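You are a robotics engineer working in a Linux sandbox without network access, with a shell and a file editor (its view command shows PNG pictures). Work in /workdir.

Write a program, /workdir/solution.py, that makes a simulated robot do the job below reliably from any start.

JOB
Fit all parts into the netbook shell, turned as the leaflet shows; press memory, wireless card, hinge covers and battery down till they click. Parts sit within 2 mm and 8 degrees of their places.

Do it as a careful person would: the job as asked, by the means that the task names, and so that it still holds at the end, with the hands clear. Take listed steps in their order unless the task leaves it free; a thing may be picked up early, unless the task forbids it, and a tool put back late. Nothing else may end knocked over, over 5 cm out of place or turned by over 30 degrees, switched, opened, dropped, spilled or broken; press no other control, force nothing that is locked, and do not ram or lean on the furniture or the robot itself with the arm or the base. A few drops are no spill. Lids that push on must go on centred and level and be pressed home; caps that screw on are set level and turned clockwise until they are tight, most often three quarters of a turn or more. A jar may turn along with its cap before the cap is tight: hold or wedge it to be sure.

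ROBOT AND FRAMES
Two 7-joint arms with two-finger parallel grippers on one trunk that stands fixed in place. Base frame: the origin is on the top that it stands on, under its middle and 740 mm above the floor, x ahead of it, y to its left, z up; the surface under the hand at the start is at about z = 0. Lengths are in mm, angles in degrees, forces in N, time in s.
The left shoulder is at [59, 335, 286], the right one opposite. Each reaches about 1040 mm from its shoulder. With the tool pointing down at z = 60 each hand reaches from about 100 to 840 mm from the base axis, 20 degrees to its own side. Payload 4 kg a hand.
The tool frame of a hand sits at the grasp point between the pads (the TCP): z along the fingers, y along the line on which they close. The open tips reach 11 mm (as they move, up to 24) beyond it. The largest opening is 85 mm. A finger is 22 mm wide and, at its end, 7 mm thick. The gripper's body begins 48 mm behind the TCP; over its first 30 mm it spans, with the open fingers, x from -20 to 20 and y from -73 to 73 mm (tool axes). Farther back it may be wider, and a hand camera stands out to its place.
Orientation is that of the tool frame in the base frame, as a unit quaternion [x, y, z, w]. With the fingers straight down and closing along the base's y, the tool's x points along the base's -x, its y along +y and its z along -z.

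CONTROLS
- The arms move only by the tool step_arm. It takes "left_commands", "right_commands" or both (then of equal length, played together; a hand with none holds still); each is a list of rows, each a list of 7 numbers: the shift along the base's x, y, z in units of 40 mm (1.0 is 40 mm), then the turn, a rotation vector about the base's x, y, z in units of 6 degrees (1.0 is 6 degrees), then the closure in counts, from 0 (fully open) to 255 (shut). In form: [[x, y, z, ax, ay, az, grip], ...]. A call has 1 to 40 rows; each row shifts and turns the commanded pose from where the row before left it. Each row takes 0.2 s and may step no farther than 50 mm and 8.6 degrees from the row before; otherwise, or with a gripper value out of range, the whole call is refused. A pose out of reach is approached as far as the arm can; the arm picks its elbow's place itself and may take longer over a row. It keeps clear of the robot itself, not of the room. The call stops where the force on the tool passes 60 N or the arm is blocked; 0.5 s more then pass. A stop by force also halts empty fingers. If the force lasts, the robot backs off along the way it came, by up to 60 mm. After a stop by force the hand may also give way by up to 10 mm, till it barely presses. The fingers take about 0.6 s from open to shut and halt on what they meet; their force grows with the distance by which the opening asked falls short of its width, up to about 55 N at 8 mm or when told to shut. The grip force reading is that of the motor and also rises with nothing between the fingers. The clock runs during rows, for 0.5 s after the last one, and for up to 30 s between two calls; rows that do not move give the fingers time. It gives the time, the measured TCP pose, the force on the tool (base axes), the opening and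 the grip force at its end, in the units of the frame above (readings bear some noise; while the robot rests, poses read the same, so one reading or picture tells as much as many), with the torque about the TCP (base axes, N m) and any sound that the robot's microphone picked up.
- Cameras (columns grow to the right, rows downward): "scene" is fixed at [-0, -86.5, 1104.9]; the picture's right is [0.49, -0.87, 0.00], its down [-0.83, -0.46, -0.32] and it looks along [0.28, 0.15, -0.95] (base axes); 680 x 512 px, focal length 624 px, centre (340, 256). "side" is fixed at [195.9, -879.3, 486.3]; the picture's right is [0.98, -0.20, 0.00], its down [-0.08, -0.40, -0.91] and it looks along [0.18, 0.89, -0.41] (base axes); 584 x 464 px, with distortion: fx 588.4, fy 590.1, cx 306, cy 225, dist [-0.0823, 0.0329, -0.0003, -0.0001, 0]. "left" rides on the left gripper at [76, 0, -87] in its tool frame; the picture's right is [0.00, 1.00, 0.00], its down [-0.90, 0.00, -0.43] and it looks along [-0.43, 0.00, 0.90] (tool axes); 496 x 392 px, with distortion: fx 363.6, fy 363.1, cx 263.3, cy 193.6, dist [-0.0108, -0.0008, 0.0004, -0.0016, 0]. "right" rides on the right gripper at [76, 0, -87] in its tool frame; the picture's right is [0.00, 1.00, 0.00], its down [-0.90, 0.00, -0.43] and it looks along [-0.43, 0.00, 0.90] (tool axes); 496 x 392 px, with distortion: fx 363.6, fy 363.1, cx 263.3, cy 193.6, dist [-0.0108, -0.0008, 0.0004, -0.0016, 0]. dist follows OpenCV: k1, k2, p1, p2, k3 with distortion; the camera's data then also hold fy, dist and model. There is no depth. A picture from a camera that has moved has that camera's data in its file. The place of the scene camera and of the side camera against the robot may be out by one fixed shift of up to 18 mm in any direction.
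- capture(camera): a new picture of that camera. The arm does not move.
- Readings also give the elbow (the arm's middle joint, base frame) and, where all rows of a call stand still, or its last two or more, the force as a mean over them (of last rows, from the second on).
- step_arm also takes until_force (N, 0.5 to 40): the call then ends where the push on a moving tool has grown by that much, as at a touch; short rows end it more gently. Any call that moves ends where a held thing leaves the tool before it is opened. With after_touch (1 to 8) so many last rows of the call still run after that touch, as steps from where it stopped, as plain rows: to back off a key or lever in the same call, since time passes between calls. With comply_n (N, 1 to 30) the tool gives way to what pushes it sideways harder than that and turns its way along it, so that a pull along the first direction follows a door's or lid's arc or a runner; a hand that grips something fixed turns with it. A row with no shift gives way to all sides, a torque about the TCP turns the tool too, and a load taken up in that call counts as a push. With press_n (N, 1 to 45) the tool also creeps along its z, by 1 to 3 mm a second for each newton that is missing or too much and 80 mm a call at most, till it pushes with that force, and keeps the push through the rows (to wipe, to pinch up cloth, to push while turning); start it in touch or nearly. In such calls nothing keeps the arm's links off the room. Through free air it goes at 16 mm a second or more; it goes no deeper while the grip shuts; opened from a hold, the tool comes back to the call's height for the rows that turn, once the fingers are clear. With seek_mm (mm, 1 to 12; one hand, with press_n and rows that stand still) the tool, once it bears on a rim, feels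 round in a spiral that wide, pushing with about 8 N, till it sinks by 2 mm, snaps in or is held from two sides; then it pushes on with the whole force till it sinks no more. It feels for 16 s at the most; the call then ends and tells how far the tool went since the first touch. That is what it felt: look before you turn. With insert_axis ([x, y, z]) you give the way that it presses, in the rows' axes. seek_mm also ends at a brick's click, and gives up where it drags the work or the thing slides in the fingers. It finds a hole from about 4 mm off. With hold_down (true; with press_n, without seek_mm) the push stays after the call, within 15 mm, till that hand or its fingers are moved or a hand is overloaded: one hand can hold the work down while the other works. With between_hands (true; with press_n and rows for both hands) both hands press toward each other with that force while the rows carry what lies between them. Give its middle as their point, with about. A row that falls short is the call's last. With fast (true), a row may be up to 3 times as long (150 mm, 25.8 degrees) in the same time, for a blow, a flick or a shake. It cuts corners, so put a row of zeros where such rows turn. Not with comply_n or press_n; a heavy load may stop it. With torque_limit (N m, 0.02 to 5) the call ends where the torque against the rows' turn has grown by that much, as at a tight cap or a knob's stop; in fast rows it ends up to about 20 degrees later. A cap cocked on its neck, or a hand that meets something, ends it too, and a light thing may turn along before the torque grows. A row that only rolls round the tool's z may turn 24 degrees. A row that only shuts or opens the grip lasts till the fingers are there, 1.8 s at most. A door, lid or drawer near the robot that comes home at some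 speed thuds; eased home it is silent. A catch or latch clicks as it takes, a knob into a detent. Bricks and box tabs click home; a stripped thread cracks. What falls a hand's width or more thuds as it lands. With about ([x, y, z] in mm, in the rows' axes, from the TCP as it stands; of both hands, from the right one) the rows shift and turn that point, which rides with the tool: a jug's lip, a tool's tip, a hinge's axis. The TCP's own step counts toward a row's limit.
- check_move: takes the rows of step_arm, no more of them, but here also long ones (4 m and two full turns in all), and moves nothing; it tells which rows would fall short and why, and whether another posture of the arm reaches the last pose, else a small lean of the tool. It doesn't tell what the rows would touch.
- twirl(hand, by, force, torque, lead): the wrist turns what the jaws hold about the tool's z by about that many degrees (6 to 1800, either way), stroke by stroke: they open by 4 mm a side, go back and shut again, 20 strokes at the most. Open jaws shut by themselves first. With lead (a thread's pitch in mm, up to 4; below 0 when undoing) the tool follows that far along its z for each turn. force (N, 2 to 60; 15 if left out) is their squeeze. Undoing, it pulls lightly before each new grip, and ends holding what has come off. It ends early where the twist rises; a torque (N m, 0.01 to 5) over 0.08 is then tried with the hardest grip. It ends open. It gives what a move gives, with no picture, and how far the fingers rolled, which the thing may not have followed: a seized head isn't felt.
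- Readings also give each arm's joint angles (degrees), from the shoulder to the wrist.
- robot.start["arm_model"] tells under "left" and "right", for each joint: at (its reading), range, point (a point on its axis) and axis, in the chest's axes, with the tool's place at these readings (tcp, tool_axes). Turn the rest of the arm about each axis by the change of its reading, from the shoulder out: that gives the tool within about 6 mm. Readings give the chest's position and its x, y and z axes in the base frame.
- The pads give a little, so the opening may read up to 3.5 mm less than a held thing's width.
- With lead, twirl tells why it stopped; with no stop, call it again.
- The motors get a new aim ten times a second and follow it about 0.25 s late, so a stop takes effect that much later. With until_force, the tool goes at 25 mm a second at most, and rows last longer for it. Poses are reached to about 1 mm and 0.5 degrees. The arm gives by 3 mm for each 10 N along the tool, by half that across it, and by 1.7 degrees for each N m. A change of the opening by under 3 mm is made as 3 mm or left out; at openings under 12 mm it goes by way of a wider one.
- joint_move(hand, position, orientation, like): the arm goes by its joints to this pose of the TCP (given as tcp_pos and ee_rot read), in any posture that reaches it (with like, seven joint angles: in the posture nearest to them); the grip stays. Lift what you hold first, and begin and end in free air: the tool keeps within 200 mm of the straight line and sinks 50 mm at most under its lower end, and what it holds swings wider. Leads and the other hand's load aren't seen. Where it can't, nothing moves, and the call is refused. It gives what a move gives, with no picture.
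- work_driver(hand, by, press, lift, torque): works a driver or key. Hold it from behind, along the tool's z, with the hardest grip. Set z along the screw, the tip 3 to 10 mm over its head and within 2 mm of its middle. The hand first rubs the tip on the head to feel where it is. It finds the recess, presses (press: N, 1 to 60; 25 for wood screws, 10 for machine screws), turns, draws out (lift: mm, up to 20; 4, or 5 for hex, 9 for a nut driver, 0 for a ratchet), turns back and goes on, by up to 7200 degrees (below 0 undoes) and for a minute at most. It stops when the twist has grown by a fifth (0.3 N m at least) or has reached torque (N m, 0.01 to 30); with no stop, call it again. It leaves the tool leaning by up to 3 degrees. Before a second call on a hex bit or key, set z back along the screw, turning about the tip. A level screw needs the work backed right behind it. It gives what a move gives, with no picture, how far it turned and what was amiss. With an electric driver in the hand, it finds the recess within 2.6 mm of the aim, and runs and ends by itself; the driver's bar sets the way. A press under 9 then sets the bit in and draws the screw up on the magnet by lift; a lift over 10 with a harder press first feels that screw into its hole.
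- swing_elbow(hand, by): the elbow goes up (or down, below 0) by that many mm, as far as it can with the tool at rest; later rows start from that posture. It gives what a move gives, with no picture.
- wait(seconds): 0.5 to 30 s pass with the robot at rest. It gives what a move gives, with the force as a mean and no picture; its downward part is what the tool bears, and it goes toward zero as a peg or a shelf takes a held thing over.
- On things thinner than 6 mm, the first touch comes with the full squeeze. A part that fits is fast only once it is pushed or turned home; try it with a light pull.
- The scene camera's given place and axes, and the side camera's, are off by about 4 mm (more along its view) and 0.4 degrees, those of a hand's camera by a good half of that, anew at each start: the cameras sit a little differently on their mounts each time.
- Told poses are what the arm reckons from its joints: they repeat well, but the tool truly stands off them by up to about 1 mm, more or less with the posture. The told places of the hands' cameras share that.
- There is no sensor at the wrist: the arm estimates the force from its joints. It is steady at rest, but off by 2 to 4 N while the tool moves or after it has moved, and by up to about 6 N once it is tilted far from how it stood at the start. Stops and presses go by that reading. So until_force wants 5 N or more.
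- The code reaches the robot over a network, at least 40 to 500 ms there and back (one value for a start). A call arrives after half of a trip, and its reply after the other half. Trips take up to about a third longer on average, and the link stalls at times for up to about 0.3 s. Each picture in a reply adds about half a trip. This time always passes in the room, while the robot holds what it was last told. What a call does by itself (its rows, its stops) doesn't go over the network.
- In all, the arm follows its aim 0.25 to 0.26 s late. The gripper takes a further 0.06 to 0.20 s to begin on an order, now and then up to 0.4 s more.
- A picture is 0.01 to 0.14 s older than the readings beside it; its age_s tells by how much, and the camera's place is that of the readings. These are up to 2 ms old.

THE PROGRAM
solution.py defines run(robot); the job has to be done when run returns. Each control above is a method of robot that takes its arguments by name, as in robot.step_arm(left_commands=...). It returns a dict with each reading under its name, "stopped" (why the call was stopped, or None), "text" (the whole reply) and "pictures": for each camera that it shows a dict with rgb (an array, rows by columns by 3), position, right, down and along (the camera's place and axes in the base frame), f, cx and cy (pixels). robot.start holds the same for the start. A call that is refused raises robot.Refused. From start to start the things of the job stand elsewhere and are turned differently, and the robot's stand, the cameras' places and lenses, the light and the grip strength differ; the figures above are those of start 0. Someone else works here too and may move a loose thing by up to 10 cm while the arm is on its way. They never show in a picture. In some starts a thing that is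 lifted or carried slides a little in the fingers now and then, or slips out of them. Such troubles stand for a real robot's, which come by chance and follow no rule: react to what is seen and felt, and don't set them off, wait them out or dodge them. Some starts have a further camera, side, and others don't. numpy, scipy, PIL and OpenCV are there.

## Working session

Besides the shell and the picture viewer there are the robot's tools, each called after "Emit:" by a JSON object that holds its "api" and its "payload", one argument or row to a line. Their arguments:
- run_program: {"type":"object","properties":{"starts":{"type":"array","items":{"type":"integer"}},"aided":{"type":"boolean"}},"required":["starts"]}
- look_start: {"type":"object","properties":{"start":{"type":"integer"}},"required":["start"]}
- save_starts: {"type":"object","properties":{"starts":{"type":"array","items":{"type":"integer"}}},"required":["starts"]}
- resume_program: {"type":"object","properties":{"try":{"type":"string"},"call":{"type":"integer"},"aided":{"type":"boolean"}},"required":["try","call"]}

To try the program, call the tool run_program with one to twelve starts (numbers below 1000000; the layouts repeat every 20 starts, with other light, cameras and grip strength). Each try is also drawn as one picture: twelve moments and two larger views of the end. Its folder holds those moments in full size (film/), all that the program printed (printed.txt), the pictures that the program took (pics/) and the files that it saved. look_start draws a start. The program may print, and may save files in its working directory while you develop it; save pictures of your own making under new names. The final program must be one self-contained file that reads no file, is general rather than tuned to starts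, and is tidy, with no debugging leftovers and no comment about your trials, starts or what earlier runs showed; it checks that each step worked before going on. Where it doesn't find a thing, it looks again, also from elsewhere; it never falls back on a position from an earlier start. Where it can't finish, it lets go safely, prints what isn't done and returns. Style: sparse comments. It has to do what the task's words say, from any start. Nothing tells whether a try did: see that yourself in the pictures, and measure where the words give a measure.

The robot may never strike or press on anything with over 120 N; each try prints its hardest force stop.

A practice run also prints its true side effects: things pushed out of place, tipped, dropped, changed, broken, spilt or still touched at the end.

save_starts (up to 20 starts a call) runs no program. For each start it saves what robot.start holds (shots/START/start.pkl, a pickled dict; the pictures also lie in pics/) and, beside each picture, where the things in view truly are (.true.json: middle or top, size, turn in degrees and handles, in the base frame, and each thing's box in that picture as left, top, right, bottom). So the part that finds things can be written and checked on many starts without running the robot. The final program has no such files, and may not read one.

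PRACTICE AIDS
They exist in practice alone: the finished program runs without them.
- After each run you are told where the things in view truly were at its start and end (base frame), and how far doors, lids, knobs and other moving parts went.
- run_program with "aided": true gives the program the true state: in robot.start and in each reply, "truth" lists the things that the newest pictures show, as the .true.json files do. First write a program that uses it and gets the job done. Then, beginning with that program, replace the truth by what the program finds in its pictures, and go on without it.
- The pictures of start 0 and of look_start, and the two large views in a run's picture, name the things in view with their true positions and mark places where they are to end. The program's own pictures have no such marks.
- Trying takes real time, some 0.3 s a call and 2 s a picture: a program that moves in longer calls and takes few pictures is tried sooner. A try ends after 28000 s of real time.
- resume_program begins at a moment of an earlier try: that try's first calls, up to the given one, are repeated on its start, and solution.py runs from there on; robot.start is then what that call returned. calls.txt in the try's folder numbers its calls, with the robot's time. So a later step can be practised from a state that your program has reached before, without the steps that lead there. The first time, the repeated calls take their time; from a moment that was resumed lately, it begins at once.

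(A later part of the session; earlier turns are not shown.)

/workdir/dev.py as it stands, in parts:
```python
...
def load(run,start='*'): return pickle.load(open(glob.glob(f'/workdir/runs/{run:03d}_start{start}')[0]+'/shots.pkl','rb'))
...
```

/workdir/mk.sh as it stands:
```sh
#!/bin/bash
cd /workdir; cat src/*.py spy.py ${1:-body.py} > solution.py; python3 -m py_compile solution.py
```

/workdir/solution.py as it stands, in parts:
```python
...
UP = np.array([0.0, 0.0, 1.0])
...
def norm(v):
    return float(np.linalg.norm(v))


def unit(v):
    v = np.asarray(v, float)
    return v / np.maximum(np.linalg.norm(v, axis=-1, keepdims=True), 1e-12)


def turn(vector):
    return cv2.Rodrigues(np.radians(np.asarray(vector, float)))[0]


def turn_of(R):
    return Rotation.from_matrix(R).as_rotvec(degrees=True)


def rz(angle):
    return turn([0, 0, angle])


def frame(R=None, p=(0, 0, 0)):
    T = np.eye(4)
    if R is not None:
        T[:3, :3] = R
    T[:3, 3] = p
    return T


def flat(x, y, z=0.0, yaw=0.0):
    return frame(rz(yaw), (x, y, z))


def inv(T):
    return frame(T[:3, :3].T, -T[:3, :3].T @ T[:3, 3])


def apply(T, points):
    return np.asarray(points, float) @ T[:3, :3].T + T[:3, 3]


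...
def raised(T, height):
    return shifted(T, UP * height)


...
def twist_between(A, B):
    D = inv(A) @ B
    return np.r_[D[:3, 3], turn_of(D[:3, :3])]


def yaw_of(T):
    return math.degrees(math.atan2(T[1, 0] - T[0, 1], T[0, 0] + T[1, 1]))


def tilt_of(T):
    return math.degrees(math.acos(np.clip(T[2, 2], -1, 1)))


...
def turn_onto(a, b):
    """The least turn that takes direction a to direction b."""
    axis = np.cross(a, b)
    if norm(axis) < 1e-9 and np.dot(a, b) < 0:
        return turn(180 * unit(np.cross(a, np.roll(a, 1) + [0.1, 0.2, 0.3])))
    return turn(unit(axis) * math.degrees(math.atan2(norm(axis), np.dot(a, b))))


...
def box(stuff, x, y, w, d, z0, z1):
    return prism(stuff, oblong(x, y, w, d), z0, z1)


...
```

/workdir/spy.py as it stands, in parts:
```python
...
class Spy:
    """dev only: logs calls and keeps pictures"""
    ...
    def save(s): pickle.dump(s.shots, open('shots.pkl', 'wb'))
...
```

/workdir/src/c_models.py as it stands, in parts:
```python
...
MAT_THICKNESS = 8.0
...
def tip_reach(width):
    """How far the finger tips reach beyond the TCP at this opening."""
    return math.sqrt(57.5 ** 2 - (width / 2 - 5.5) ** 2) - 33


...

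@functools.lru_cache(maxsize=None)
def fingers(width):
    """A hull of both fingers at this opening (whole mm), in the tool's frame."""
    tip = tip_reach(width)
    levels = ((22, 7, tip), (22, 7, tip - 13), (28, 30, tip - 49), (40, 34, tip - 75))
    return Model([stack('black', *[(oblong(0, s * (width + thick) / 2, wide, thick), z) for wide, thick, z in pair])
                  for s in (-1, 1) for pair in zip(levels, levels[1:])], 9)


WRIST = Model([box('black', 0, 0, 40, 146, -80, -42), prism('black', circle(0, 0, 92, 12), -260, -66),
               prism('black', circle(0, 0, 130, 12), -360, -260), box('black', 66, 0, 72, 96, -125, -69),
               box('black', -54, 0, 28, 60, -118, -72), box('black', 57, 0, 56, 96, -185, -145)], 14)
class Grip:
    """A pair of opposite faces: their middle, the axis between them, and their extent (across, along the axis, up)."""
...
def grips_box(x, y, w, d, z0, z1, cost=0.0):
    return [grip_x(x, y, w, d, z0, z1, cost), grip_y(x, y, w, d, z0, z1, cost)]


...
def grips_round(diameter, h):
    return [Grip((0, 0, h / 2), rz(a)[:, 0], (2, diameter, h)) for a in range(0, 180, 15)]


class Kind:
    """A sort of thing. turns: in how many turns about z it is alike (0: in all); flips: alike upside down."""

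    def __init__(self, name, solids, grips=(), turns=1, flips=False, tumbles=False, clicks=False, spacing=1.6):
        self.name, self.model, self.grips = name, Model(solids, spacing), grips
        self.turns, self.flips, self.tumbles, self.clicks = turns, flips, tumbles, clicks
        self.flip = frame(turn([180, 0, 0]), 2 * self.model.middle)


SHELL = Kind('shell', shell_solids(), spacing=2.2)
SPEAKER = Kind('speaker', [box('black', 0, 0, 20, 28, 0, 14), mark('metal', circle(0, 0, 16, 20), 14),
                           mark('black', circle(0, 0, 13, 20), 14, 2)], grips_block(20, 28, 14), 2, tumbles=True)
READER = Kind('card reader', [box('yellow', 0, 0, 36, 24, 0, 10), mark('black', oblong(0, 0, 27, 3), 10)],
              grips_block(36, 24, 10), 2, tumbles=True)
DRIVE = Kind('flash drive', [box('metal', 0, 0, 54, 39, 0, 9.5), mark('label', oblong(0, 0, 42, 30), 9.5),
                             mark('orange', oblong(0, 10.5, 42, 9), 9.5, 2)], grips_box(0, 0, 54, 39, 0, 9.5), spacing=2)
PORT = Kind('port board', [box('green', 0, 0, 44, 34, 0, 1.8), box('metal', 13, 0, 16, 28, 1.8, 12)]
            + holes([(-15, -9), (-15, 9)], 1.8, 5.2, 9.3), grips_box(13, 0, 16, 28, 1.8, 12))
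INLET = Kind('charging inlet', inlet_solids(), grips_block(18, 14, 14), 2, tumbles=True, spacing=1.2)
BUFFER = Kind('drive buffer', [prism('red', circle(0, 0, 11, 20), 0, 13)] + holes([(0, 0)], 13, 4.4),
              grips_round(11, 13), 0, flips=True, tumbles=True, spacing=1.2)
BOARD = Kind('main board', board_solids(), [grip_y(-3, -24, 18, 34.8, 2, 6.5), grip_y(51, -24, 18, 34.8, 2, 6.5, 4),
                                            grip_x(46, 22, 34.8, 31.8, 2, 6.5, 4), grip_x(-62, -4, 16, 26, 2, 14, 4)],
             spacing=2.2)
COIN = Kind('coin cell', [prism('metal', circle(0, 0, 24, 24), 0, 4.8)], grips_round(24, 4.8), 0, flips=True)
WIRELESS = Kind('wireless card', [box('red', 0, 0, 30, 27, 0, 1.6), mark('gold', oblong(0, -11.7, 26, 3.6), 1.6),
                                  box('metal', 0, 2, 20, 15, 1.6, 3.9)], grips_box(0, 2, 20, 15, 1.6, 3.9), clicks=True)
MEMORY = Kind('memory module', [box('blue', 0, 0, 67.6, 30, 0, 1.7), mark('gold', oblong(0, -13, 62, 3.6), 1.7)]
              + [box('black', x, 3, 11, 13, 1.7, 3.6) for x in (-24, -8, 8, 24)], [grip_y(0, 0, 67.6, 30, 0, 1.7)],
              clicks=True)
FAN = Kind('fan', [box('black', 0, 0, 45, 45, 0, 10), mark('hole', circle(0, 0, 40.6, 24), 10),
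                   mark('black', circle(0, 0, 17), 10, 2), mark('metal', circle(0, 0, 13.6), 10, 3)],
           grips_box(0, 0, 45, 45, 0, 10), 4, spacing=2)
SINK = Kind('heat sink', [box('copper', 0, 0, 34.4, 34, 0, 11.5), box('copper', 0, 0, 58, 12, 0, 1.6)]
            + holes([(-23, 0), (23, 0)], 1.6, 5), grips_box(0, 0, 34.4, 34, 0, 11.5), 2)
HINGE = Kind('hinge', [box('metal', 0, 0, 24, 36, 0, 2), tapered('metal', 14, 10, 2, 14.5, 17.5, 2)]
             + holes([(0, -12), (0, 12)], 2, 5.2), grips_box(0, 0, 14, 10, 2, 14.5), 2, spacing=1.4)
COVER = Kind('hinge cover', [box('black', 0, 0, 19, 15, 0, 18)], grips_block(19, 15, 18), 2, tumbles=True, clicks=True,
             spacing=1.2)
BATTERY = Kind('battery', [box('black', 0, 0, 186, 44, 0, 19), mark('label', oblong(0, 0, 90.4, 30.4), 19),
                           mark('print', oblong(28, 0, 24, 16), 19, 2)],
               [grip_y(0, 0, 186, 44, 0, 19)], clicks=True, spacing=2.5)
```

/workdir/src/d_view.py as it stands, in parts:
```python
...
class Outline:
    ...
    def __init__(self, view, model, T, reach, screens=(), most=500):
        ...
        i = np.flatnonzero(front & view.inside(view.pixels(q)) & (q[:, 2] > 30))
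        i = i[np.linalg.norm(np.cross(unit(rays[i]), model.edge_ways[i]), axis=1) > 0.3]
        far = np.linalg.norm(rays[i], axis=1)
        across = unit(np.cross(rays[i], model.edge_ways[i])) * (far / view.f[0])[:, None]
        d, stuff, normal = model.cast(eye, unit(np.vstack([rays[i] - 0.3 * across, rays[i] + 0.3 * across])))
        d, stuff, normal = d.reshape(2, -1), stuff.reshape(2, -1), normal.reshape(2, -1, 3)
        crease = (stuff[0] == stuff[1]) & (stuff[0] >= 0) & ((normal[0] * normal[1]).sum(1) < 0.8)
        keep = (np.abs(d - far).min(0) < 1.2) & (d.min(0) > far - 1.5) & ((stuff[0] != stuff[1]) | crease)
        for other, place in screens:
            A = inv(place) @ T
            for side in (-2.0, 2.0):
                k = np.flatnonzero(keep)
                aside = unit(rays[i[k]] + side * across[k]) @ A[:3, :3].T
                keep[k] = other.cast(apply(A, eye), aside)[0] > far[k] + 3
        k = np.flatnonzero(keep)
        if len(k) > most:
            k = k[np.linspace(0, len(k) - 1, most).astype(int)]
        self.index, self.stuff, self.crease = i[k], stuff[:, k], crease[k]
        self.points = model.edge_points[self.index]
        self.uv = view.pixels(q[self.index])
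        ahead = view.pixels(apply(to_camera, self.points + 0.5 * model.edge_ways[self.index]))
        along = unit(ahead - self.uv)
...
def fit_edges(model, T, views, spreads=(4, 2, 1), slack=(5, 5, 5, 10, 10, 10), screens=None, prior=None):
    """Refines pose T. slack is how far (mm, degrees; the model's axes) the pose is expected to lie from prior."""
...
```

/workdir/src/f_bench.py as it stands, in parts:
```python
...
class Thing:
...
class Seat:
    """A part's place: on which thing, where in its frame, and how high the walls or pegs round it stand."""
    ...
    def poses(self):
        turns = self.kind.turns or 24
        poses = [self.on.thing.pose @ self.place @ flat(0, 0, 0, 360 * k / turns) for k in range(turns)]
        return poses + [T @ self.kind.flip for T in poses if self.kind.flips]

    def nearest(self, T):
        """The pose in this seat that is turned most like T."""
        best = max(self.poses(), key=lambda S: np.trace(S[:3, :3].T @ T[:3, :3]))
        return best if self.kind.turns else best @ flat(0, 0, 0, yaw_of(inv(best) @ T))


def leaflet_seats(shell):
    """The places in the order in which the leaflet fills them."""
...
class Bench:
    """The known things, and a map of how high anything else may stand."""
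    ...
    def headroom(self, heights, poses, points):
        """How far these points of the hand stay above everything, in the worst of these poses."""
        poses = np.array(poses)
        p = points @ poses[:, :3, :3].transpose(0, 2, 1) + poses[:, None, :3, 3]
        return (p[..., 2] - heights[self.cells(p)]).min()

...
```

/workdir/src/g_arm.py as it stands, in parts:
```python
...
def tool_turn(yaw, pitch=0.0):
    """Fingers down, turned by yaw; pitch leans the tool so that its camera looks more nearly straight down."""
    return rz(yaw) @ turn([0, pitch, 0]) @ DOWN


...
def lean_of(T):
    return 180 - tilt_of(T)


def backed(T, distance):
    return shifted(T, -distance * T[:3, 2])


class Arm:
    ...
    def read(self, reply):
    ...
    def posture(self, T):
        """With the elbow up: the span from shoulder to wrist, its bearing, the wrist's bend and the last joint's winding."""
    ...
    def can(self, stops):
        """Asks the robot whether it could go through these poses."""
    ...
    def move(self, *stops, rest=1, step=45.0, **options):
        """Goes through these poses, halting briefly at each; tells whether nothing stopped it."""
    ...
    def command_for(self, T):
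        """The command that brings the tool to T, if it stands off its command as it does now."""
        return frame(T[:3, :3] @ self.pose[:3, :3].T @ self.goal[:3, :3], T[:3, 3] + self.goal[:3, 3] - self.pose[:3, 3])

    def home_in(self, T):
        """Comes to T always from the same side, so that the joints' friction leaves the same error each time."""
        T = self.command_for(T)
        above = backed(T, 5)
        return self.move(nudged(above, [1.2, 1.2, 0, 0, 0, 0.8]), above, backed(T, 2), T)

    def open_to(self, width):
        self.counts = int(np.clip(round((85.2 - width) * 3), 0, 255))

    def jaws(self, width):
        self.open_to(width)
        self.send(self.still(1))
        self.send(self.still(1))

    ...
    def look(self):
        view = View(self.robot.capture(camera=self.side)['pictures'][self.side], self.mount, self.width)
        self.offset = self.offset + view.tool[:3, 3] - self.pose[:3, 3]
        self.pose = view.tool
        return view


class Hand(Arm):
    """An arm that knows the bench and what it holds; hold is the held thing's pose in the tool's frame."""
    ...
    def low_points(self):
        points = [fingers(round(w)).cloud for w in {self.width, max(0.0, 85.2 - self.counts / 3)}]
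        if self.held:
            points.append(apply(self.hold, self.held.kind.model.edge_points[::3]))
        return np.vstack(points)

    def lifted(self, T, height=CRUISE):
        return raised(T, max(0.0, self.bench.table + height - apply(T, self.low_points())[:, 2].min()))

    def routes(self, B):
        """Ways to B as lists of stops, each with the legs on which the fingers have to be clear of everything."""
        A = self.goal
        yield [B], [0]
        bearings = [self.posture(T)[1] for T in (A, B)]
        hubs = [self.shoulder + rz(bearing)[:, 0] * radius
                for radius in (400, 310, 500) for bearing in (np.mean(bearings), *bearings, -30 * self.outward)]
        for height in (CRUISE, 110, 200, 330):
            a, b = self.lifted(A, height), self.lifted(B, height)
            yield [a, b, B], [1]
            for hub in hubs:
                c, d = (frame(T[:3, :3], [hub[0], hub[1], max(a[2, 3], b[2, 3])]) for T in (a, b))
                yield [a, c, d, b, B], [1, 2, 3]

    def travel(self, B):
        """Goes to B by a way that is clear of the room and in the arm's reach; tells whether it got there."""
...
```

```bash
cd /workdir && python3 - <<'E'
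s=open('src/g_arm.py').read()
s=s.replace("c, d = (frame(T[:3, :3], [hub[0], hub[1], max(a[2, 3], b[2, 3])]) for T in (a, b))","c, d = (frame(T[:3, :3], [hub[0], hub[1], T[2, 3]]) for T in (a, b))")
s+='''
    def viewpoints(self, point, distance, seen, side):
        """Poses that show point, best first: easy to reach, unlike the views seen, and from this side if one is given."""
        options, now = [], self.posture(self.goal)[3]
        for yaw, pitch, far in itertools.product(range(0, 360, 20), (-14, 0, 20, 38), (1.0, 1.35, 1.9)):
            R = tool_turn(yaw, pitch)
            way = R @ self.mount[:3, 2]
            T = frame(R, point - far * distance * way - R @ self.mount[:3, 3])
            cost = self.strain(T) + 6 * (far - 1) + abs(pitch) / 60 + abs(self.posture(T)[3] - now) / 120
            for view in seen:
                cost += 5 * max(0.0, 1 - norm(way - unit(point - view.camera[:3, 3])) / 0.62)
            if side is not None:
                cost += 10 * (1 - abs(way @ side))
            if cost < math.inf:
                options.append((cost, T, far * distance))
        heights, low = self.bench.heights(), self.low_points()
        for _, T, far in sorted(options, key=lambda option: option[0]):
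            sight = apply(self.mount, np.outer(np.arange(20, far - 50, 8), UP))
            if self.bench.headroom(heights, [T], np.vstack([WRIST.cloud, low, sight])) > 8:
                yield T

    def glance(self, point, distance, seen=(), side=None):
        """A picture of point, or None if this hand can't get one."""
        self.open_to(85)
        for T in itertools.islice(self.viewpoints(point, distance, seen, side), 0, 12, 2):
            if self.travel(T):
                return self.look()
        return None

    def park(self, shell):
        """Out of the other arm's way, and not toward the wall behind the shell."""
        if self.parked:
            return
        self.open_to(85)
        spots = []
        for bearing in self.outward * np.array([65, 85, 105, 45]):
            T = frame(tool_turn(bearing + 180), self.shoulder * [1, 1, 0] + rz(bearing) @ [400, 0, 345])
            spots.append((max(230.0, (inv(shell) @ T)[1, 3]), T))
        self.parked = any(self.travel(T) for _, T in sorted(spots, key=lambda spot: spot[0]))
'''
open('src/g_arm.py','w').write(s)
s=open('src/c_models.py').read()
s=s.replace('''    return [Grip((0, 0, h / 2), rz(a)[:, 0], (2, diameter, h)) for a in range(0, 180, 15)]
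''','''    return ([Grip((0, 0, h / 2), rz(a)[:, 0], (2, diameter, h)) for a in range(0, 180, 15)]
            + [Grip((0, 0, h / 2), UP, (0.7 * diameter, h, 0.7 * diameter))])
''')
s=s.replace('''    """A sort of thing. turns: in how many turns about z it is alike (0: in all); flips: alike upside down."""

    def __init__(self, name, solids, grips=(), turns=1, flips=False, tumbles=False, clicks=False, spacing=1.6):''','''    """A sort of thing. turns: in how many turns about z it is alike (0: in all); flips: alike upside down;
    rests: which of its directions may point up besides z."""

    def __init__(self, name, solids, grips=(), turns=1, flips=False, rests=(), clicks=False, spacing=1.6):''')
s=s.replace("self.turns, self.flips, self.tumbles, self.clicks = turns, flips, tumbles, clicks","self.turns, self.flips, self.rests, self.clicks = turns, flips, unit([UP, *rests]), clicks")
s=s.replace('''2 * self.model.middle)

''','''2 * self.model.middle)

    def resting(self, up):
        """If this direction of it points up: on which of its rests it comes to lie, and through what angle it falls."""
        ups = np.array([rz(360 * k / (self.turns or 24)) @ up for k in range(self.turns or 24)])
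        if self.flips:
            ups[:, 2] = np.abs(ups[:, 2])
        nearness = (ups @ self.rests.T).max(0)
        return self.rests[nearness.argmax()], math.degrees(math.acos(min(1.0, nearness.max())))


ANY_FACE = ((1, 0, 0), (0, 1, 0), (0, 0, -1))
''')
s=s.replace("grips_round(11, 13), 0, flips=True, tumbles=True","grips_round(11, 13), 0, flips=True, rests=[(1, 0, 0)]").replace("tumbles=True","rests=ANY_FACE")
s=s.replace("grips_box(0, 0, 14, 10, 2, 14.5), 2, spacing=1.4)","grips_box(0, 0, 14, 10, 2, 14.5), 2,\n             rests=[(0.91, 0, -0.41), (0, 0.72, -0.7)], spacing=1.4)")
s+='''

@functools.lru_cache(maxsize=None)
def mat_kind(w, d):
    return Kind('mat', [box('mat', 0, 0, w, d, 0, MAT_THICKNESS)], spacing=3)
'''
open('src/c_models.py','w').write(s)
s=open('src/d_view.py').read()
s=s.replace("for other, place in screens:","for other, place, berth in screens:").replace("[0] > far[k] + 3","[0] > far[k] + berth")
s+='''

def stiffness_in(T, point, slack):
    """For a thing at T in some frame: the stiffness that lets point (in that frame) stray by slack along its axes."""
    R, c = T[:3, :3], apply(inv(T), point)
    A = np.block([[R, R @ np.radians(np.cross(np.eye(3), c)).T], [np.zeros((3, 3)), R]])
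    return A.T @ np.diag(1 / np.square(slack)) @ A
'''
open('src/d_view.py','w').write(s)
E
cat > src/h_plan.py <<'E'

# ---------------------------------------------------------------- choosing a grasp and a place to set down

RELEASE = 1.7


class Grasp:
    """The tool turned by R on a grip, and shifted across it by offset; tips is where they first reach the faces."""

    def __init__(self, kind, grip, R, face, offset):
        self.R, self.width = R, grip.size[1]
        self.x, z = (face @ R[:, ::2] - [offset, 0]).T
        self.x, z = self.x[np.abs(self.x) <= 11], z[np.abs(self.x) <= 11]
        self.usable = len(z) > 0 and abs(self.x.mean()) < 6.5
        if self.usable:
            self.z = z - z.min() + 0.25
            self.tips = frame(R, grip.middle + R @ [offset, 0, z.min() - 0.25])
            self.deepest = min(10.0, self.z.max() + (1.3 if self.z.max() < 1.8 else 0.0))
            self.balance = apply(inv(self.tips), kind.model.middle)[0]
            self.base = grip.cost

    def cost(self, depth):
        held = self.z <= depth
        bite = 2 * (depth - self.z[held].mean()) if held.any() else 0.0
        if bite < 0.9:
            return math.inf
        x = self.x[held]
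        return (self.base + 7 / bite + 0.06 * abs(x.mean() - self.balance) + 0.08 * abs(x.mean())
                + 0.04 * max(0.0, 14 - np.ptp(x)))

    def tool(self, depth):
        return backed(self.tips, tip_reach(self.width) - depth)


@functools.lru_cache(maxsize=None)
def grasps_of(kind):
    """Lists of grasps, one list for each way of turning the tool."""
    families = []
    for grip in kind.grips:
        up = UP if abs(grip.axis[2]) < 0.5 else np.array([0.0, 1.0, 0.0])
        u, v = (np.linspace(0.25 - s / 2, s / 2 - 0.25, max(2, round(s / step))) for s, step in zip(grip.size[::2], (1, 0.5)))
        face = (u[:, None, None] * np.cross(grip.axis, up) + v[:, None] * up).reshape(-1, 3)
        for y, pitch in itertools.product((grip.axis, -grip.axis), np.arange(32) * 11.25):
            z = turn(pitch * y) @ -up
            families.append((np.c_[np.cross(y, z), y, z], grip, face))
    return families


def room(cloud, tips, width, spare, margin, inner):
    """How much further the fingers, opened by spare a side, could go in before they met the cloud."""
    q = (cloud - tips[:3, 3]) @ tips[:3, :3]
    x, y = np.abs(q[:, 0]), np.abs(q[:, 1]) - width / 2
    beyond = y - spare - 7 - margin
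    lift = np.where((beyond > 0) | (x > 11 + margin), 13 + np.maximum(beyond, 0) / 0.64, 0)
    return (q[:, 2] + lift)[(y > inner) & (beyond < 23) & (x < 13 + margin)].min(initial=99.0)


class Plan:
    """Take the thing with hand, the tool at grasp in its frame, and bring it to target; seat is None on a detour."""

    def __init__(self, cost, hand, family, grasp, width, spare, target, seat):
        self.cost, self.hand, self.family, self.grasp = cost, hand, family, grasp
        self.width, self.spare, self.target, self.seat = width, spare, target, seat


class Planner:
    OFFSETS = (0, 2, -2, 4, -4, 6, -6, 9, -9, 12, -12, 14.5, -14.5)

    def __init__(self, bench, hands, thing, banned):
        self.bench, self.hands, self.thing, self.banned = bench, hands, thing, banned
        self.kind = thing.kind
        self.heights = bench.heights(thing)
        self.around = bench.cloud(thing.middle, self.kind.model.radius + 42, thing)
        self.own = thing.cloud()
        self.families = grasps_of(self.kind)
        self.picks = functools.lru_cache(maxsize=None)(self.picks)
        self.strains = {}

    def rough_tool(self, family, pose):
        R, grip, _ = self.families[family]
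        return pose @ backed(frame(R, grip.middle), tip_reach(grip.size[1]))

    def strain(self, hand, T):
        key = hand.side, (T.round(2) + 0.0).tobytes()
        if key not in self.strains:
            self.strains[key] = max(hand.strain(T), hand.strain(backed(T, 30))) + (1.0 if hand.parked else 0.0)
        return self.strains[key]

    def clear(self, T):
        return self.bench.headroom(self.heights, [T, backed(T, 30), raised(T, 30)], WRIST.cloud) > 4

    def picks(self, family):
        """For one way of turning the tool: each grasp with the depth that the fingers reach, their spare and its cost."""
        R, grip, face = self.families[family]
        found = []
        for offset in self.OFFSETS:
            grasp = Grasp(self.kind, grip, R, face, offset)
            if not grasp.usable:
                continue
            tips = self.thing.pose @ grasp.tips
            for spare, margin, cost in ((4.0, 1.5, 0.0), (2.5, 1.0, 0.7), (1.7, 0.5, 1.6)):
                depth = min(grasp.deepest, room(self.around, tips, grasp.width, spare, margin, -margin) - 0.4,
                            room(self.own, tips, grasp.width, spare, margin, 0.5) - 0.4)
                if grasp.cost(depth) < math.inf:
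                    found.append((grasp, depth, spare, cost))
                if depth == grasp.deepest:
                    break
        return found

    def best_grasp(self, family, target, cloud, drop):
        """The cheapest grasp of a family that has room both where the thing lies and at target."""
        best, there = None, {}
        for grasp, depth, spare, cost in self.picks(family):
            if grasp not in there:
                there[grasp] = room(cloud, target @ grasp.tips, grasp.width, RELEASE, 0.6, -0.6) - 0.5
            depth = min(depth, max(there[grasp], min(2.0, there[grasp] + drop)))
            cost += grasp.cost(depth) + 2 * max(0.0, depth - there[grasp])
            if cost < (best[0] if best else math.inf):
                best = cost, grasp.tool(depth), grasp.width, spare
        if best and self.clear(self.thing.pose @ best[1]) and self.clear(target @ best[1]):
            return best
        return None

    def choose(self, options, cloud_at, seat):
        best = None
        for cost, hand, family, target in sorted(options, key=lambda option: option[0])[:400]:
            if best and cost + 0.7 >= best.cost:
                break
            found = self.best_grasp(family, target, cloud_at(target), 1.2 if seat else 0.0)
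            if found and (not best or cost + found[0] < best.cost):
                best = Plan(cost + found[0], hand, family, *found[1:], target, seat)
        return best

    def takes(self, most_lean):
        """Each hand and family with which the thing is in reach where it lies, and the cost of that."""
        for family in range(len(self.families)):
            T = self.rough_tool(family, self.thing.pose)
            if lean_of(T) < most_lean and abs(T[2, 1]) < 0.62:
                for hand in self.hands:
                    if (hand.side, family) not in self.banned and self.strain(hand, T) < math.inf:
                        yield hand, family, self.strain(hand, T) + lean_of(T) / 15 + self.families[family][1].cost

    def straight(self, seat):
        """The best plan that takes the thing right to its seat, or None."""
        options, targets = [], seat.poses()
        for hand, family, cost in self.takes(42):
            winding = hand.posture(self.rough_tool(family, self.thing.pose))[3]
            for target in targets:
                if (target[2, :3] @ self.families[family][0][:, 2]) < -0.92:
                    T = self.rough_tool(family, target)
                    more = self.strain(hand, T) + lean_of(T) / 7
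                    if more < math.inf:
                        options.append((cost + more + abs(hand.posture(T)[3] - winding) / 200, hand, family, target))
        cloud = self.bench.cloud(apply(targets[0], self.kind.model.middle), self.kind.model.radius + 42, self.thing)
        return self.choose(options, lambda target: cloud, seat)

    def outcome(self, family):
        """The cost and the tool's pitch with which the thing is best set down in this grasp, upright if it can be."""
        options = [(math.inf, 0.0)]
        for pitch in np.arange(-3, 5) * 11.25:
            rest, fall = self.kind.resting(self.families[family][0] @ tool_turn(0, pitch)[2])
            if fall < (24 if rest[2] > 0.9 else 13):
                options.append((25 * (1 - rest[2]) + abs(pitch) / 15 + fall / 5, pitch))
        return min(options)

    def detour(self, seat):
        """The best plan that sets the thing down in a free spot, from where it is easier to fit; or None."""
        spots = {hand: free_spots(self.bench, self.heights, self.hands, hand, self.thing, seat) for hand in self.hands}
        takes = []
        for hand, family, cost in self.takes(52):
            more, pitch = self.outcome(family)
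            if more < math.inf and spots[hand]:
                takes.append((cost + more + spots[hand][0][0], hand, family, pitch, cost + more))
        options = []
        takes = (take for take in sorted(takes, key=lambda take: take[0])
                 if any(self.clear(self.thing.pose @ pick[0].tool(pick[1])) for pick in self.picks(take[2])[:2]))
        for _, hand, family, pitch, cost in itertools.islice(takes, 12):
            for (more, spot), yaw in itertools.product(spots[hand], range(0, 360, 30)):
                target = lying(self.kind, tool_turn(yaw, pitch) @ self.families[family][0].T, spot)
                more += self.strain(hand, self.rough_tool(family, target)) + 2 * norm(turn_of(
                    seat.nearest(target)[:3, :3] @ target[:3, :3].T)) / 180
                if more < math.inf:
                    options.append((cost + more, hand, family, target))
        cloud = functools.lru_cache(maxsize=None)(
            lambda x, y: self.bench.cloud(np.array([x, y, 0]), self.kind.model.radius + 42, self.thing))
        return self.choose(options, lambda target: cloud(*apply(target, self.kind.model.middle)[:2].round()), None)


def lying(kind, R, spot):
    """The pose turned by R in which the middle is over spot and the lowest corner level with it."""
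    p = spot - R @ kind.model.middle
    p[2] = spot[2] - (kind.model.corners @ R[2]).min()
    return frame(R, p)


def free_spots(bench, heights, hands, hand, thing, seat):
    """A few flat, free spots that hand reaches, each with a cost that is low where the way on to the seat is easy."""
    def strain(arm, p):
        span = np.linalg.norm(p + UP * (arm.wrist + 25) - arm.shoulder, axis=-1)
        return (np.maximum(0, span - 560) + np.maximum(0, 380 - span)) / 50 + np.where((span > 700) | (span < 270), 50, 0)

    levels = bench.table + np.array([MAT_THICKNESS, 0.0])
    free = np.array([ndimage.distance_transform_edt(np.abs(heights - level) < 1) for level in levels]) * bench.CELL
    p = np.dstack([bench.grid, levels[free.argmax(0)]])
    goal, need = seat.poses()[0][:3, 3], thing.kind.model.radius + 12
    cost = (strain(hand, p) + np.min([strain(arm, p) + strain(arm, goal) for arm in hands], 0) + free.argmax(0)
            + np.maximum(0, need + 70 - free.max(0)) / 30 + np.linalg.norm(p - goal, axis=-1) / 300)
    cost[(free.max(0) < need) | (np.linalg.norm(p - thing.middle, axis=-1) < 30)] = math.inf
    spots = []
    while len(spots) < 4 and cost.min() < 50:
        ij = np.unravel_index(cost.argmin(), cost.shape)
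        spots.append((cost[ij], p[ij]))
        cost[np.linalg.norm(p - p[ij], axis=-1) < 70] = math.inf
    return spots
E
cat > src/j_job.py <<'E'

# ---------------------------------------------------------------- the job

class Job:
    def __init__(self, robot):
        self.robot = robot
        self.hands = [Hand(robot, side) for side in ('left', 'right')]
        self.bench = Bench([(hand.shoulder, 55, 360) for hand in self.hands] + [(np.zeros(3), 48, 900)])
        for hand in self.hands:
            hand.bench = self.bench
        self.shell = Seat(SHELL, None, 0, 0, 0, 0)
        self.seats = leaflet_seats(self.shell)

    def use(self, hand):
        for other in self.hands:
            if other is not hand:
                other.park(self.shell.thing.pose)
        return hand

    def glance(self, point, distance, seen=(), side=None, goal=None):
        """A picture of point by the hand that has it easiest, and would go on to goal most easily."""
        def effort(hand):
            spans = [norm(p + UP * hand.wrist - hand.shoulder) for p in (point, goal) if p is not None]
            return sum(max(0, span - 640) + max(0, 330 - span) for span in spans) + 60 * hand.parked

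        for hand in sorted(self.hands, key=effort):
            if next(hand.viewpoints(point, distance, seen, side), None) is not None:
                view = self.use(hand).glance(point, distance, seen, side)
                if view:
                    return view
        return None

    def screens(self, thing):
        """What may hide thing's edges, each with the distance behind an edge within which it spoils that edge."""
        below = [self.shell.thing] + ([thing.seat.on.thing] if thing.seat and thing.seat.on else [])

        def listed(view):
            found = [(fingers(round(view.width)), view.tool, 1.0)]
            eye = view.camera[:3, 3]
            for other in self.bench.things:
                a, b = thing.middle - eye, other.middle - eye
                if (other is not thing and other.kind.name != 'mat' and norm(unit(a) - unit(b))
                        < thing.kind.model.radius / norm(a) + other.kind.model.radius / norm(b)):
                    found.append((other.kind.model, other.pose, -0.5 if other in below else 2.0))
            return found
        return listed

    def refit(self, thing, views, spreads, slack, pose=None):
        pose = thing.pose if pose is None else pose
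        return fit_edges(thing.kind.model, pose, views, spreads, slack, self.screens(thing))

    def put(self, thing, pose):
        """Notes a new pose, for thing and for all that is seated on it."""
        change = pose @ inv(thing.pose)
        thing.pose = pose
        for other in self.bench.things:
            if other.seat and other.seat.on and other.seat.on.thing is thing:
                self.put(other, change @ other.pose)

    def track(self, seat, views, coarse=False):
        """Refits the shell, and what bears seat; tells whether they are where they were thought to be."""
        shell = self.shell.thing
        fit = self.refit(shell, views, (6, 3, 1.5, 1) if coarse else (2, 1), (4, 4, 0.4, 0.1, 0.1, 2))
        note('shell', fit, shell.pose)
        if fit.score < 0.35:
            return False
        self.put(shell, fit.pose)
        if seat.on is not self.shell:
            base = seat.on.thing
            fit = self.refit(base, views, (2, 1), (0.4, 0.4, 0.2, 0.2, 0.2, 20 / base.kind.model.radius))
            note('base', fit, base.pose)
            self.put(base, fit.pose)
        return True

    def take(self, thing, plan):
        """Picks thing up. Returns 'held', or 'barred' if the arm can't do this plan, or 'lost'."""
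        hand = self.use(plan.hand)
        hand.open_to(plan.width + 2 * plan.spare)
        tool, end = thing.pose @ plan.grasp, plan.target @ plan.grasp
        before = hand.lifted(backed(tool, 30), thing.middle[2] + 22)
        if not hand.travel(before) or not hand.can([backed(tool, 15), tool, raised(tool, 30), raised(end, 30), end]):
            return 'barred'
        tag('pregrasp')
        self.views.append(hand.look())
        fit = self.refit(thing, self.views[-1:], (3, 1.5, 1), (1, 1, 1, 2, 2, 2))
        note('pregrasp', fit, thing.pose)
        if fit.score < 0.3:
            return 'lost'
        fit = self.refit(thing, self.views, (1.5, 1), (1, 1, 1, 2, 2, 2))
        note('all', fit, thing.pose)
        thing.pose = fit.pose
        tool = thing.pose @ plan.grasp
        near = backed(tool, max(0.0, -apply(inv(tool), thing.kind.model.corners)[:, 2].min() + tip_reach(plan.width)) + 3)
        hand.move(hand.command_for(backed(near, 6)), hand.command_for(near), step=12)
        for _ in range(3):
            if norm(hand.pose[:3, 3] - near[:3, 3]) < 0.5:
                break
            hand.home_in(near)
        hand.move(hand.command_for(tool), step=3, until_force=8)
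        if abs(hand.pose[2, 3] - tool[2, 3]) > 0.35:
            hand.move(hand.command_for(tool), step=3, until_force=8)
        note('at grasp', twist_between(tool, hand.pose))
        hand.jaws(plan.width - 6)
        hold = inv(hand.pose) @ thing.pose
        if not -4.5 < hand.width - plan.width < 1.5:
            hand.jaws(plan.width + 2 * plan.spare)
            hand.move(backed(hand.goal, 30), step=15)
            return 'lost'
        planned = inv(plan.grasp)
        hold[:3, :3] = turn_onto(hold[:3, :3] @ planned[1, :3], [0, 1, 0]) @ hold[:3, :3]
        middle = apply(plan.grasp, [0, 0, tip_reach(plan.width)])
        hold[:3, 3] = apply(inv(hand.pose) @ thing.pose, middle) * [1, 0, 1] - hold[:3, :3] @ middle
        hand.held, hand.hold = thing, hold
        thing.seat = None
        up = hand.lifted(hand.goal)
        hand.move(raised(hand.goal, 6), up, step=12)
        return 'held'

    def in_hand(self, hand, view, coarse=False):
        """Refits the held thing's pose in the fingers; returns the fit's score."""
        thing = hand.held
        slack = stiffness_in(hand.hold, [0, 0, tip_reach(hand.width)], (2, 0.3, 0.5, 0.7, 2, 0.7))
        thing.pose = view.tool @ hand.hold
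        fit = self.refit(thing, [view], (5, 2.5, 1.2, 1) if coarse else (2, 1), slack)
        note('in hand', fit, thing.pose)
        thing.pose, hand.hold = fit.pose, inv(view.tool) @ fit.pose
        return fit.score

    def let_go(self, hand, width):
        thing = hand.held
        hand.move(frame(hand.goal[:3, :3], [*hand.goal[:2, 3], hand.pose[2, 3] - 0.3]), rest=0)
        thing.pose = hand.pose @ hand.hold
        hand.jaws(width + 2 * RELEASE)
        hand.held = None
        away = backed(hand.goal, 14)
        hand.move(away, hand.lifted(away), step=12)

    def set_down(self, hand, plan):
        kind = hand.held.kind
        end = plan.target @ inv(hand.hold)
        hand.travel(hand.lifted(end))
        hand.move(raised(end, 5), step=15)
        hand.move(hand.command_for(raised(end, -1.5)), step=2, until_force=7)
        self.let_go(hand, plan.width)

    def insert(self, hand, plan):
        seat, thing = plan.seat, hand.held

        def end():
            return seat.nearest(plan.target if seat.kind.turns else thing.pose) @ inv(hand.hold)

        thing.pose = plan.target
        if not hand.travel(hand.lifted(end())):
            return False
        tag('carry')
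        view = hand.look()
        self.in_hand(hand, view, True)
        self.track(seat, [view], True)
        hover = seat.rim + 1.5
        hand.move(hand.command_for(raised(end(), hover + 6)), hand.command_for(raised(end(), hover)), step=12)
        for attempt in range(3):
            for _ in range(5):
                tag('hover')
                view = hand.look()
                self.in_hand(hand, view)
                self.track(seat, [view])
                corners = apply(hand.hold, thing.kind.model.corners)
                off = apply(hand.pose, corners) - apply(raised(end(), hover), corners)
                note('off', off.mean(0), np.abs(off).max(0))
                if np.linalg.norm(off[:, :2], axis=1).max() < 0.35:
                    break
                hand.home_in(raised(end(), hover))
            hand.move(hand.command_for(raised(end(), -1.5)), step=2, until_force=9)
            short = hand.pose[2, 3] - end()[2, 3]
            note('down', hand.pose[:3, 3] - end()[:3, 3], hand.force)
            tag('down'); view = hand.look(); keep = hand.hold; self.in_hand(hand, view); hand.hold = keep
            if short < 1.5:
                break
            if attempt < 2:
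                hand.move(raised(hand.goal, hover - short + 7), raised(hand.goal, hover - short + 1), step=6)
        self.let_go(hand, plan.width)
        thing.seat = seat
        seat.thing = thing
        return True

    def press(self, hand, seat):
        thing = seat.thing
        top = apply(thing.pose, [0, 0, thing.kind.model.high[2]])
        R = min((tool_turn(yaw_of(thing.pose) + k) for k in (0, 180)), key=lambda R: norm(turn_of(R @ hand.goal[:3, :3].T)))
        tool = frame(R, top + UP * tip_reach(0))
        hand.open_to(0)
        hand.travel(hand.lifted(tool))
        hand.move(raised(tool, 5), step=12)
        hand.move(hand.command_for(raised(tool, 0.5)), step=3)
        hand.heard = ''
        for k in range(9):
            hand.move(raised(hand.goal, -2), rest=2)
            note('press', hand.pose[2, 3] - tool[2, 3], hand.force)
            if 'click' in hand.heard:
                break
        hand.move(raised(hand.goal, 12), hand.lifted(raised(hand.goal, 12)), step=12)

    def check(self, seat):
        thing = seat.thing
        tag('check')
        views = [self.glance(thing.middle, 150 + thing.kind.model.radius)]
        views.append(self.glance(thing.middle, 150 + thing.kind.model.radius, views))
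        self.track(seat, views, True)
        place = seat.nearest(thing.pose)
        fit = self.refit(thing, views, (4, 2, 1), (2, 2, 2, 3, 3, 3), place)
        note('CHECK ' + thing.kind.name, fit, place)
        thing.pose = fit.pose

    def fill(self, seat):
        banned = set()
        for attempt in range(6):
            goal = seat.poses()[0][:3, 3]
            thing = min((t for t in self.bench.things if t.kind is seat.kind and not t.seat), key=lambda t: norm(t.middle - goal))
            self.inspect(thing, goal)
            for _ in range(6):
                planner = Planner(self.bench, self.hands, thing, banned)
                plan = planner.straight(seat) or planner.detour(seat)
                note('PLAN', thing.kind.name, plan and (plan.hand.side, round(plan.cost, 1), plan.width, plan.spare, 'seat' if plan.seat else plan.target[:3, 3], plan.grasp[:3, 3], lean_of(thing.pose @ plan.grasp), lean_of(plan.target @ plan.grasp)))
                if not plan:
                    return
                result = self.take(thing, plan)
                note('take', result)
                if result != 'barred':
                    break
                banned.add((plan.hand.side, plan.family))
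            if result != 'held':
                continue
            if not plan.seat:
                self.set_down(plan.hand, plan)
                continue
            self.insert(plan.hand, plan)
            self.check(seat)
            if seat.kind.clicks:
                self.press(plan.hand, seat)
                self.check(seat)
            return
E
cat >> spy.py <<'E'
SPY = None
def note(*a):
    if SPY is None: return
    a = list(a)
    if len(a) == 3 and isinstance(a[1], Fit): a = [a[0], 's%.2f n%d' % (a[1].score, a[1].count), twist_between(a[2], a[1].pose)]
    SPY.note(*a)
def tag(t):
    if SPY: SPY.tag = t
E
cat > body.py <<'E'
import traceback
NAMES={'green main board':BOARD,'coin cell':COIN,'copper heat sink':SINK,'flat fan':FAN,'port board':PORT,'flash drive':DRIVE,'card reader':READER,'charging inlet':INLET,'netbook speaker':SPEAKER,'drive buffer':BUFFER,'lid hinge':HINGE,'blue memory module':MEMORY,'wireless card':WIRELESS,'hinge cover':COVER}
def centred(kind,R,c): return frame(R,np.array(c,float)-R@kind.model.middle)
class Aided(Job):
    def inspect(self,thing,goal):
        tag('inspect');d=150+thing.kind.model.radius
        self.views=[self.glance(thing.middle,d,goal=goal)];self.views.append(self.glance(thing.middle,d,self.views,goal=goal))
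        seeds=[thing.pose]
        if getattr(thing,'tilt',0)>3: seeds=[centred(thing.kind,turn(thing.tilt*rz(a)[:,0])@thing.pose[:3,:3],thing.middle) for a in range(0,360,30)]
        if thing.kind in(COVER,): seeds=[centred(thing.kind,rz(a)@thing.pose[:3,:3],thing.middle) for a in range(0,180,20)]
        thing.tilt=0
        fit=max((self.refit(thing,self.views,(6,3,1.5,1),(3,3,3,6,6,6),T) for T in seeds),key=lambda f:f.score)
        note('inspect '+thing.kind.name,fit,thing.pose);thing.pose=fit.pose
def run(robot):
    global SPY
    SPY=robot=Spy(robot)
    try:
        j=Aided(robot);b=j.bench
        for h,m in zip(j.hands,MOUNTS):h.mount=np.array(m)
        S=flat(352.8,.3,8,-90);j.shell.thing=Thing(SHELL,S);b.things=[j.shell.thing,Thing(mat_kind(700,310),flat(331.5,-5,0,-90))]
        for t in robot.start['truth']:
            k=NAMES[t['name']];th=Thing(k,centred(k,rz(t['yaw']),t['centre']));th.tilt=t['tilt'];b.things.append(th)
        b.things+=[Thing(COVER,flat(115.4,122.2,0,0)),Thing(COVER,flat(137.5,-294.8,0,0)),Thing(BATTERY,flat(193.1,45,8,-99.4))]
        q=apply(inv(S),np.dstack([b.grid,b.hull]))
        b.hull=np.maximum(b.hull,np.where((abs(q[...,0]-15)<215)&(q[...,1]>170),np.minimum(280,(q[...,1]-168)*2),0))
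        b.hull=np.maximum(b.hull,np.where((q[...,0]>440)|(q[...,1]>300),200,0))
        for t in b.things:
            if getattr(t,'tilt',0)>3: j.inspect(t,None)
        for seat in j.seats:
            note('=====',seat.kind.name);j.fill(seat)
    except Exception: note(traceback.format_exc());print('EXC')
    finally: robot.save()
E
python3 - <<'E'
import pickle
M=pickle.load(open('/workdir/mounts.pkl','rb'))
open('/workdir/body.py','a').write('MOUNTS=%s\n'%[m.tolist() for m in M[:2]])
E
./mk.sh
cat > t2.py <<'E'
exec(open('/workdir/solution.py').read())
np.set_printoptions(precision=1,suppress=True,linewidth=170)
import json,sys
class R: pass
def setup(st):
    r=R();r.start=pickle.load(open(f'shots/{st}/start.pkl','rb'));r.start['truth']=json.load(open(f'shots/{st}/pics/000_scene.true.json'))['things']
    j=Job(r);b=j.bench
    coin=[t for t in r.start['truth'] if t['name']=='coin cell'][0]
    S=flat(*coin['centre'][:2],8,coin['yaw'])@flat(315,157)
    j.shell.thing=Thing(SHELL,S);b.things=[j.shell.thing,Thing(mat_kind(700,310),S@flat(5,-21,-8))]
    for t in r.start['truth']:
        k=NAMES[t['name']];th=Thing(k,centred(k,rz(t['yaw'])@turn([t['tilt'] if t['tilt']>60 else 0,0,0]),t['centre']));b.things.append(th)
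    b.things+=[Thing(COVER,S@flat(-122,-237,-8)),Thing(COVER,S@flat(200,-215,-8)),Thing(BATTERY,S@flat(-45,-160,0,-9))]
    q=apply(inv(S),np.dstack([b.grid,b.hull]))
    b.hull=np.maximum(b.hull,np.where((abs(q[...,0]-15)<215)&(q[...,1]>170),np.minimum(280,(q[...,1]-168)*2),0))
    return j
j=setup(int(sys.argv[1]));b=j.bench
for seat in j.seats:
    th=[t for t in b.things if t.kind is seat.kind and not t.seat][0]
    for it in range(3):
        t0=time.time();P=Planner(b,j.hands,th,set());p=P.straight(seat) or P.detour(seat)
        if not p: print(seat.kind.name,'NONE');break
        tips=apply(p.grasp,[0,0,tip_reach(p.width)])
        print('%-14s %.1fs %s c%.1f w%.0f sp%.1f'%(seat.kind.name,time.time()-t0,p.hand.side[0],p.cost,p.width,p.spare),'tips',tips,'y',p.grasp[:3,1],'lean %.0f %.0f'%(lean_of(th.pose@p.grasp),lean_of(p.target@p.grasp)),'' if p.seat else ('detour',p.target[:3,3],tilt_of(p.target)))
        if p.seat:break
        th.pose=lying(th.kind,rz(yaw_of(p.target)),apply(p.target,th.kind.model.middle)*[1,1,0]+[0,0,8]) if tilt_of(p.target)<30 else p.target
    th.pose=seat.poses()[0];th.seat=seat;seat.thing=th
E
python3 t2.py 0; python3 t2.py 3 | head -8
```

```text
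speaker        0.3s r c9.5 w28 sp4.0 tips [-2.4  0.   7. ] y [0. 1. 0.] lean 34 34 ('detour', array([-112.5,  192.5,    0. ]), 0.0)
speaker        0.0s r c1.4 w20 sp4.0 tips [0.  0.  7.5] y [1. 0. 0.] lean 0 0 
speaker        0.1s r c6.7 w20 sp4.0 tips [ 0.  -4.6 11.5] y [1. 0. 0.] lean 22 22 
card reader    0.1s l c1.2 w36 sp4.0 tips [0. 0. 4.] y [1. 0. 0.] lean 0 0 
flash drive    0.1s r c2.3 w54 sp4.0 tips [ 0.  14.5  4. ] y [1. 0. 0.] lean 0 0 
port board     0.1s r c1.1 w16 sp4.0 tips [13.  0.  5.] y [1. 0. 0.] lean 0 0 
charging inlet 0.0s r c2.5 w14 sp4.0 tips [0. 0. 4.] y [0. 1. 0.] lean 0 0 
drive buffer   0.7s r c1.6 w11 sp4.0 tips [3.5 2.  4. ] y [ 0.5 -0.9 -0. ] lean 0 0 
drive buffer   0.8s r c2.9 w11 sp4.0 tips [ 0.  0. 10.] y [0.5 0.9 0. ] lean 0 0 
main board     0.1s l c2.2 w35 sp4.0 tips [  3.  -24.    2.4] y [-0. -1. -0.] lean 0 0 
coin cell      1.0s r c4.1 w24 sp4.0 tips [0.  0.  2.2] y [0. 1. 0.] lean 0 0 
wireless card  0.1s r c5.7 w15 sp4.0 tips [0. 2. 2.] y [0. 1. 0.] lean 0 0 
memory module  0.0s r c2.7 w30 sp4.0 tips [ 0.   0.  -1.1] y [0. 1. 0.] lean 0 0 
fan            0.1s l c3.7 w45 sp4.0 tips [0. 0. 4.] y [1. 0. 0.] lean 0 0 
heat sink      0.1s l c1.1 w34 sp4.0 tips [2.  0.  1.5] y [0. 1. 0.] lean 0 0 
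hinge          0.1s l c2.3 w10 sp4.0 tips [0.  0.  8.5] y [0. 1. 0.] lean 0 0 
hinge          0.0s l c1.8 w14 sp4.0 tips [0.  0.  7.5] y [-1. -0. -0.] lean 0 0 
hinge cover    0.0s r c0.9 w19 sp4.0 tips [0. 0. 8.] y [1. 0. 0.] lean 0 0 
hinge cover    0.0s l c0.8 w19 sp4.0 tips [0. 0. 8.] y [1. 0. 0.] lean 0 0 
battery        0.0s r c0.9 w44 sp4.0 tips [0. 0. 9.] y [0. 1. 0.] lean 0 0 
speaker        0.0s r c1.1 w20 sp4.0 tips [0.  0.  7.5] y [1. 0. 0.] lean 0 0 
speaker        0.3s l c10.1 w20 sp4.0 tips [0.  4.8 8.9] y [-1. -0. -0.] lean 45 45 ('detour', array([ 272.5, -177.5,    8. ]), 0.0)
speaker        0.0s l c1.1 w20 sp4.0 tips [0.  0.  7.5] y [-1. -0. -0.] lean 0 0 
card reader    0.0s r c1.3 w36 sp4.0 tips [0. 0. 4.] y [1. 0. 0.] lean 0 0 
flash drive    0.1s r c2.3 w54 sp4.0 tips [ 0.  14.5  4. ] y [1. 0. 0.] lean 0 0 
port board     0.0s r c2.1 w28 sp4.0 tips [13.   0.   2.2] y [0. 1. 0.] lean 0 0 
charging inlet 0.0s r c1.0 w14 sp4.0 tips [0. 0. 4.] y [-0. -1. -0.] lean 0 0 
drive buffer   0.9s r c2.7 w11 sp4.0 tips [-2.8  2.8  4. ] y [0.7 0.7 0. ] lean 0 0 
```

```bash
cd /workdir && sed -i "s|^        for t in b.things:$|        b.hull=np.maximum(b.hull,np.where(b.grid[...,0]<20,2,0))\n        for t in b.things:|" body.py && ./mk.sh
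```

```text
(no output)
```

Emit:
{"api": "run_program", "payload": {
  "starts": [0],
  "aided": true
}}

```text
start 0: the program ran to its end; ended at 747 s after 561 calls; force stops 0; side effects: none; picture: runs/007_start0/film.png
truly, at the start (base frame, mm): green main board middle [451.0, 347.0, 16.0], turned -20.0 degrees; coin cell middle [196.0, 315.0, 18.0], turned -90.0 degrees; copper heat sink middle [415.0, 186.0, 14.0], turned 170.0 degrees; flat fan middle [327.0, 321.0, 14.0], turned -101.0 degrees; port board middle [409.0, -254.0, 19.0], turned -136.0 degrees; flash drive middle [436.0, -205.0, 13.0], turned -94.0 degrees; card reader middle [351.0, -198.0, 14.0], turned -110.0 degrees; charging inlet middle [339.0, -298.0, 16.0], turned -108.0 degrees; netbook speaker middle [126.0, 272.0, 8.0], turned -176.0 degrees; drive buffer middle [462.0, -327.0, 15.0], turned 0.0 degrees; lid hinge middle [483.0, 7.0, 14.0], turned 2.0 degrees; netbook speaker middle [44.0, 83.0, 8.0], turned -50.0 degrees; drive buffer middle [492.0, -363.0, 7.0], turned -107.0 degrees; lid hinge middle [274.0, -279.0, 17.0], turned 80.0 degrees; blue memory module middle [256.0, 290.0, 17.0], turned -90.0 degrees; wireless card middle [259.0, 200.0, 17.0], turned -84.0 degrees
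truly, at the end (base frame, mm): green main board middle [450.0, 346.0, 16.0], turned -20.0 degrees; coin cell middle [196.0, 315.0, 18.0], turned -90.0 degrees; copper heat sink middle [415.0, 186.0, 14.0], turned 170.0 degrees; flat fan middle [327.0, 321.0, 14.0], turned -101.0 degrees; port board middle [329.0, -102.0, 20.0], turned -90.0 degrees; flash drive middle [289.0, -55.0, 16.0], turned -90.0 degrees; card reader middle [281.0, 50.0, 17.0], turned -90.0 degrees; charging inlet middle [373.0, -117.0, 19.0], turned -90.0 degrees; netbook speaker middle [282.0, 115.0, 19.0], turned 89.0 degrees; drive buffer middle [289.0, -18.0, 18.0], turned 64.0 degrees; lid hinge middle [484.0, 7.0, 14.0], turned 0.0 degrees; netbook speaker middle [282.0, -113.0, 19.0], turned -90.0 degrees; drive buffer middle [288.0, -90.0, 18.0], turned -65.0 degrees; lid hinge middle [274.0, -279.0, 17.0], turned 80.0 degrees; blue memory module middle [256.0, 290.0, 17.0], turned -90.0 degrees; wireless card middle [259.0, 200.0, 17.0], turned -84.0 degrees
EXC
```

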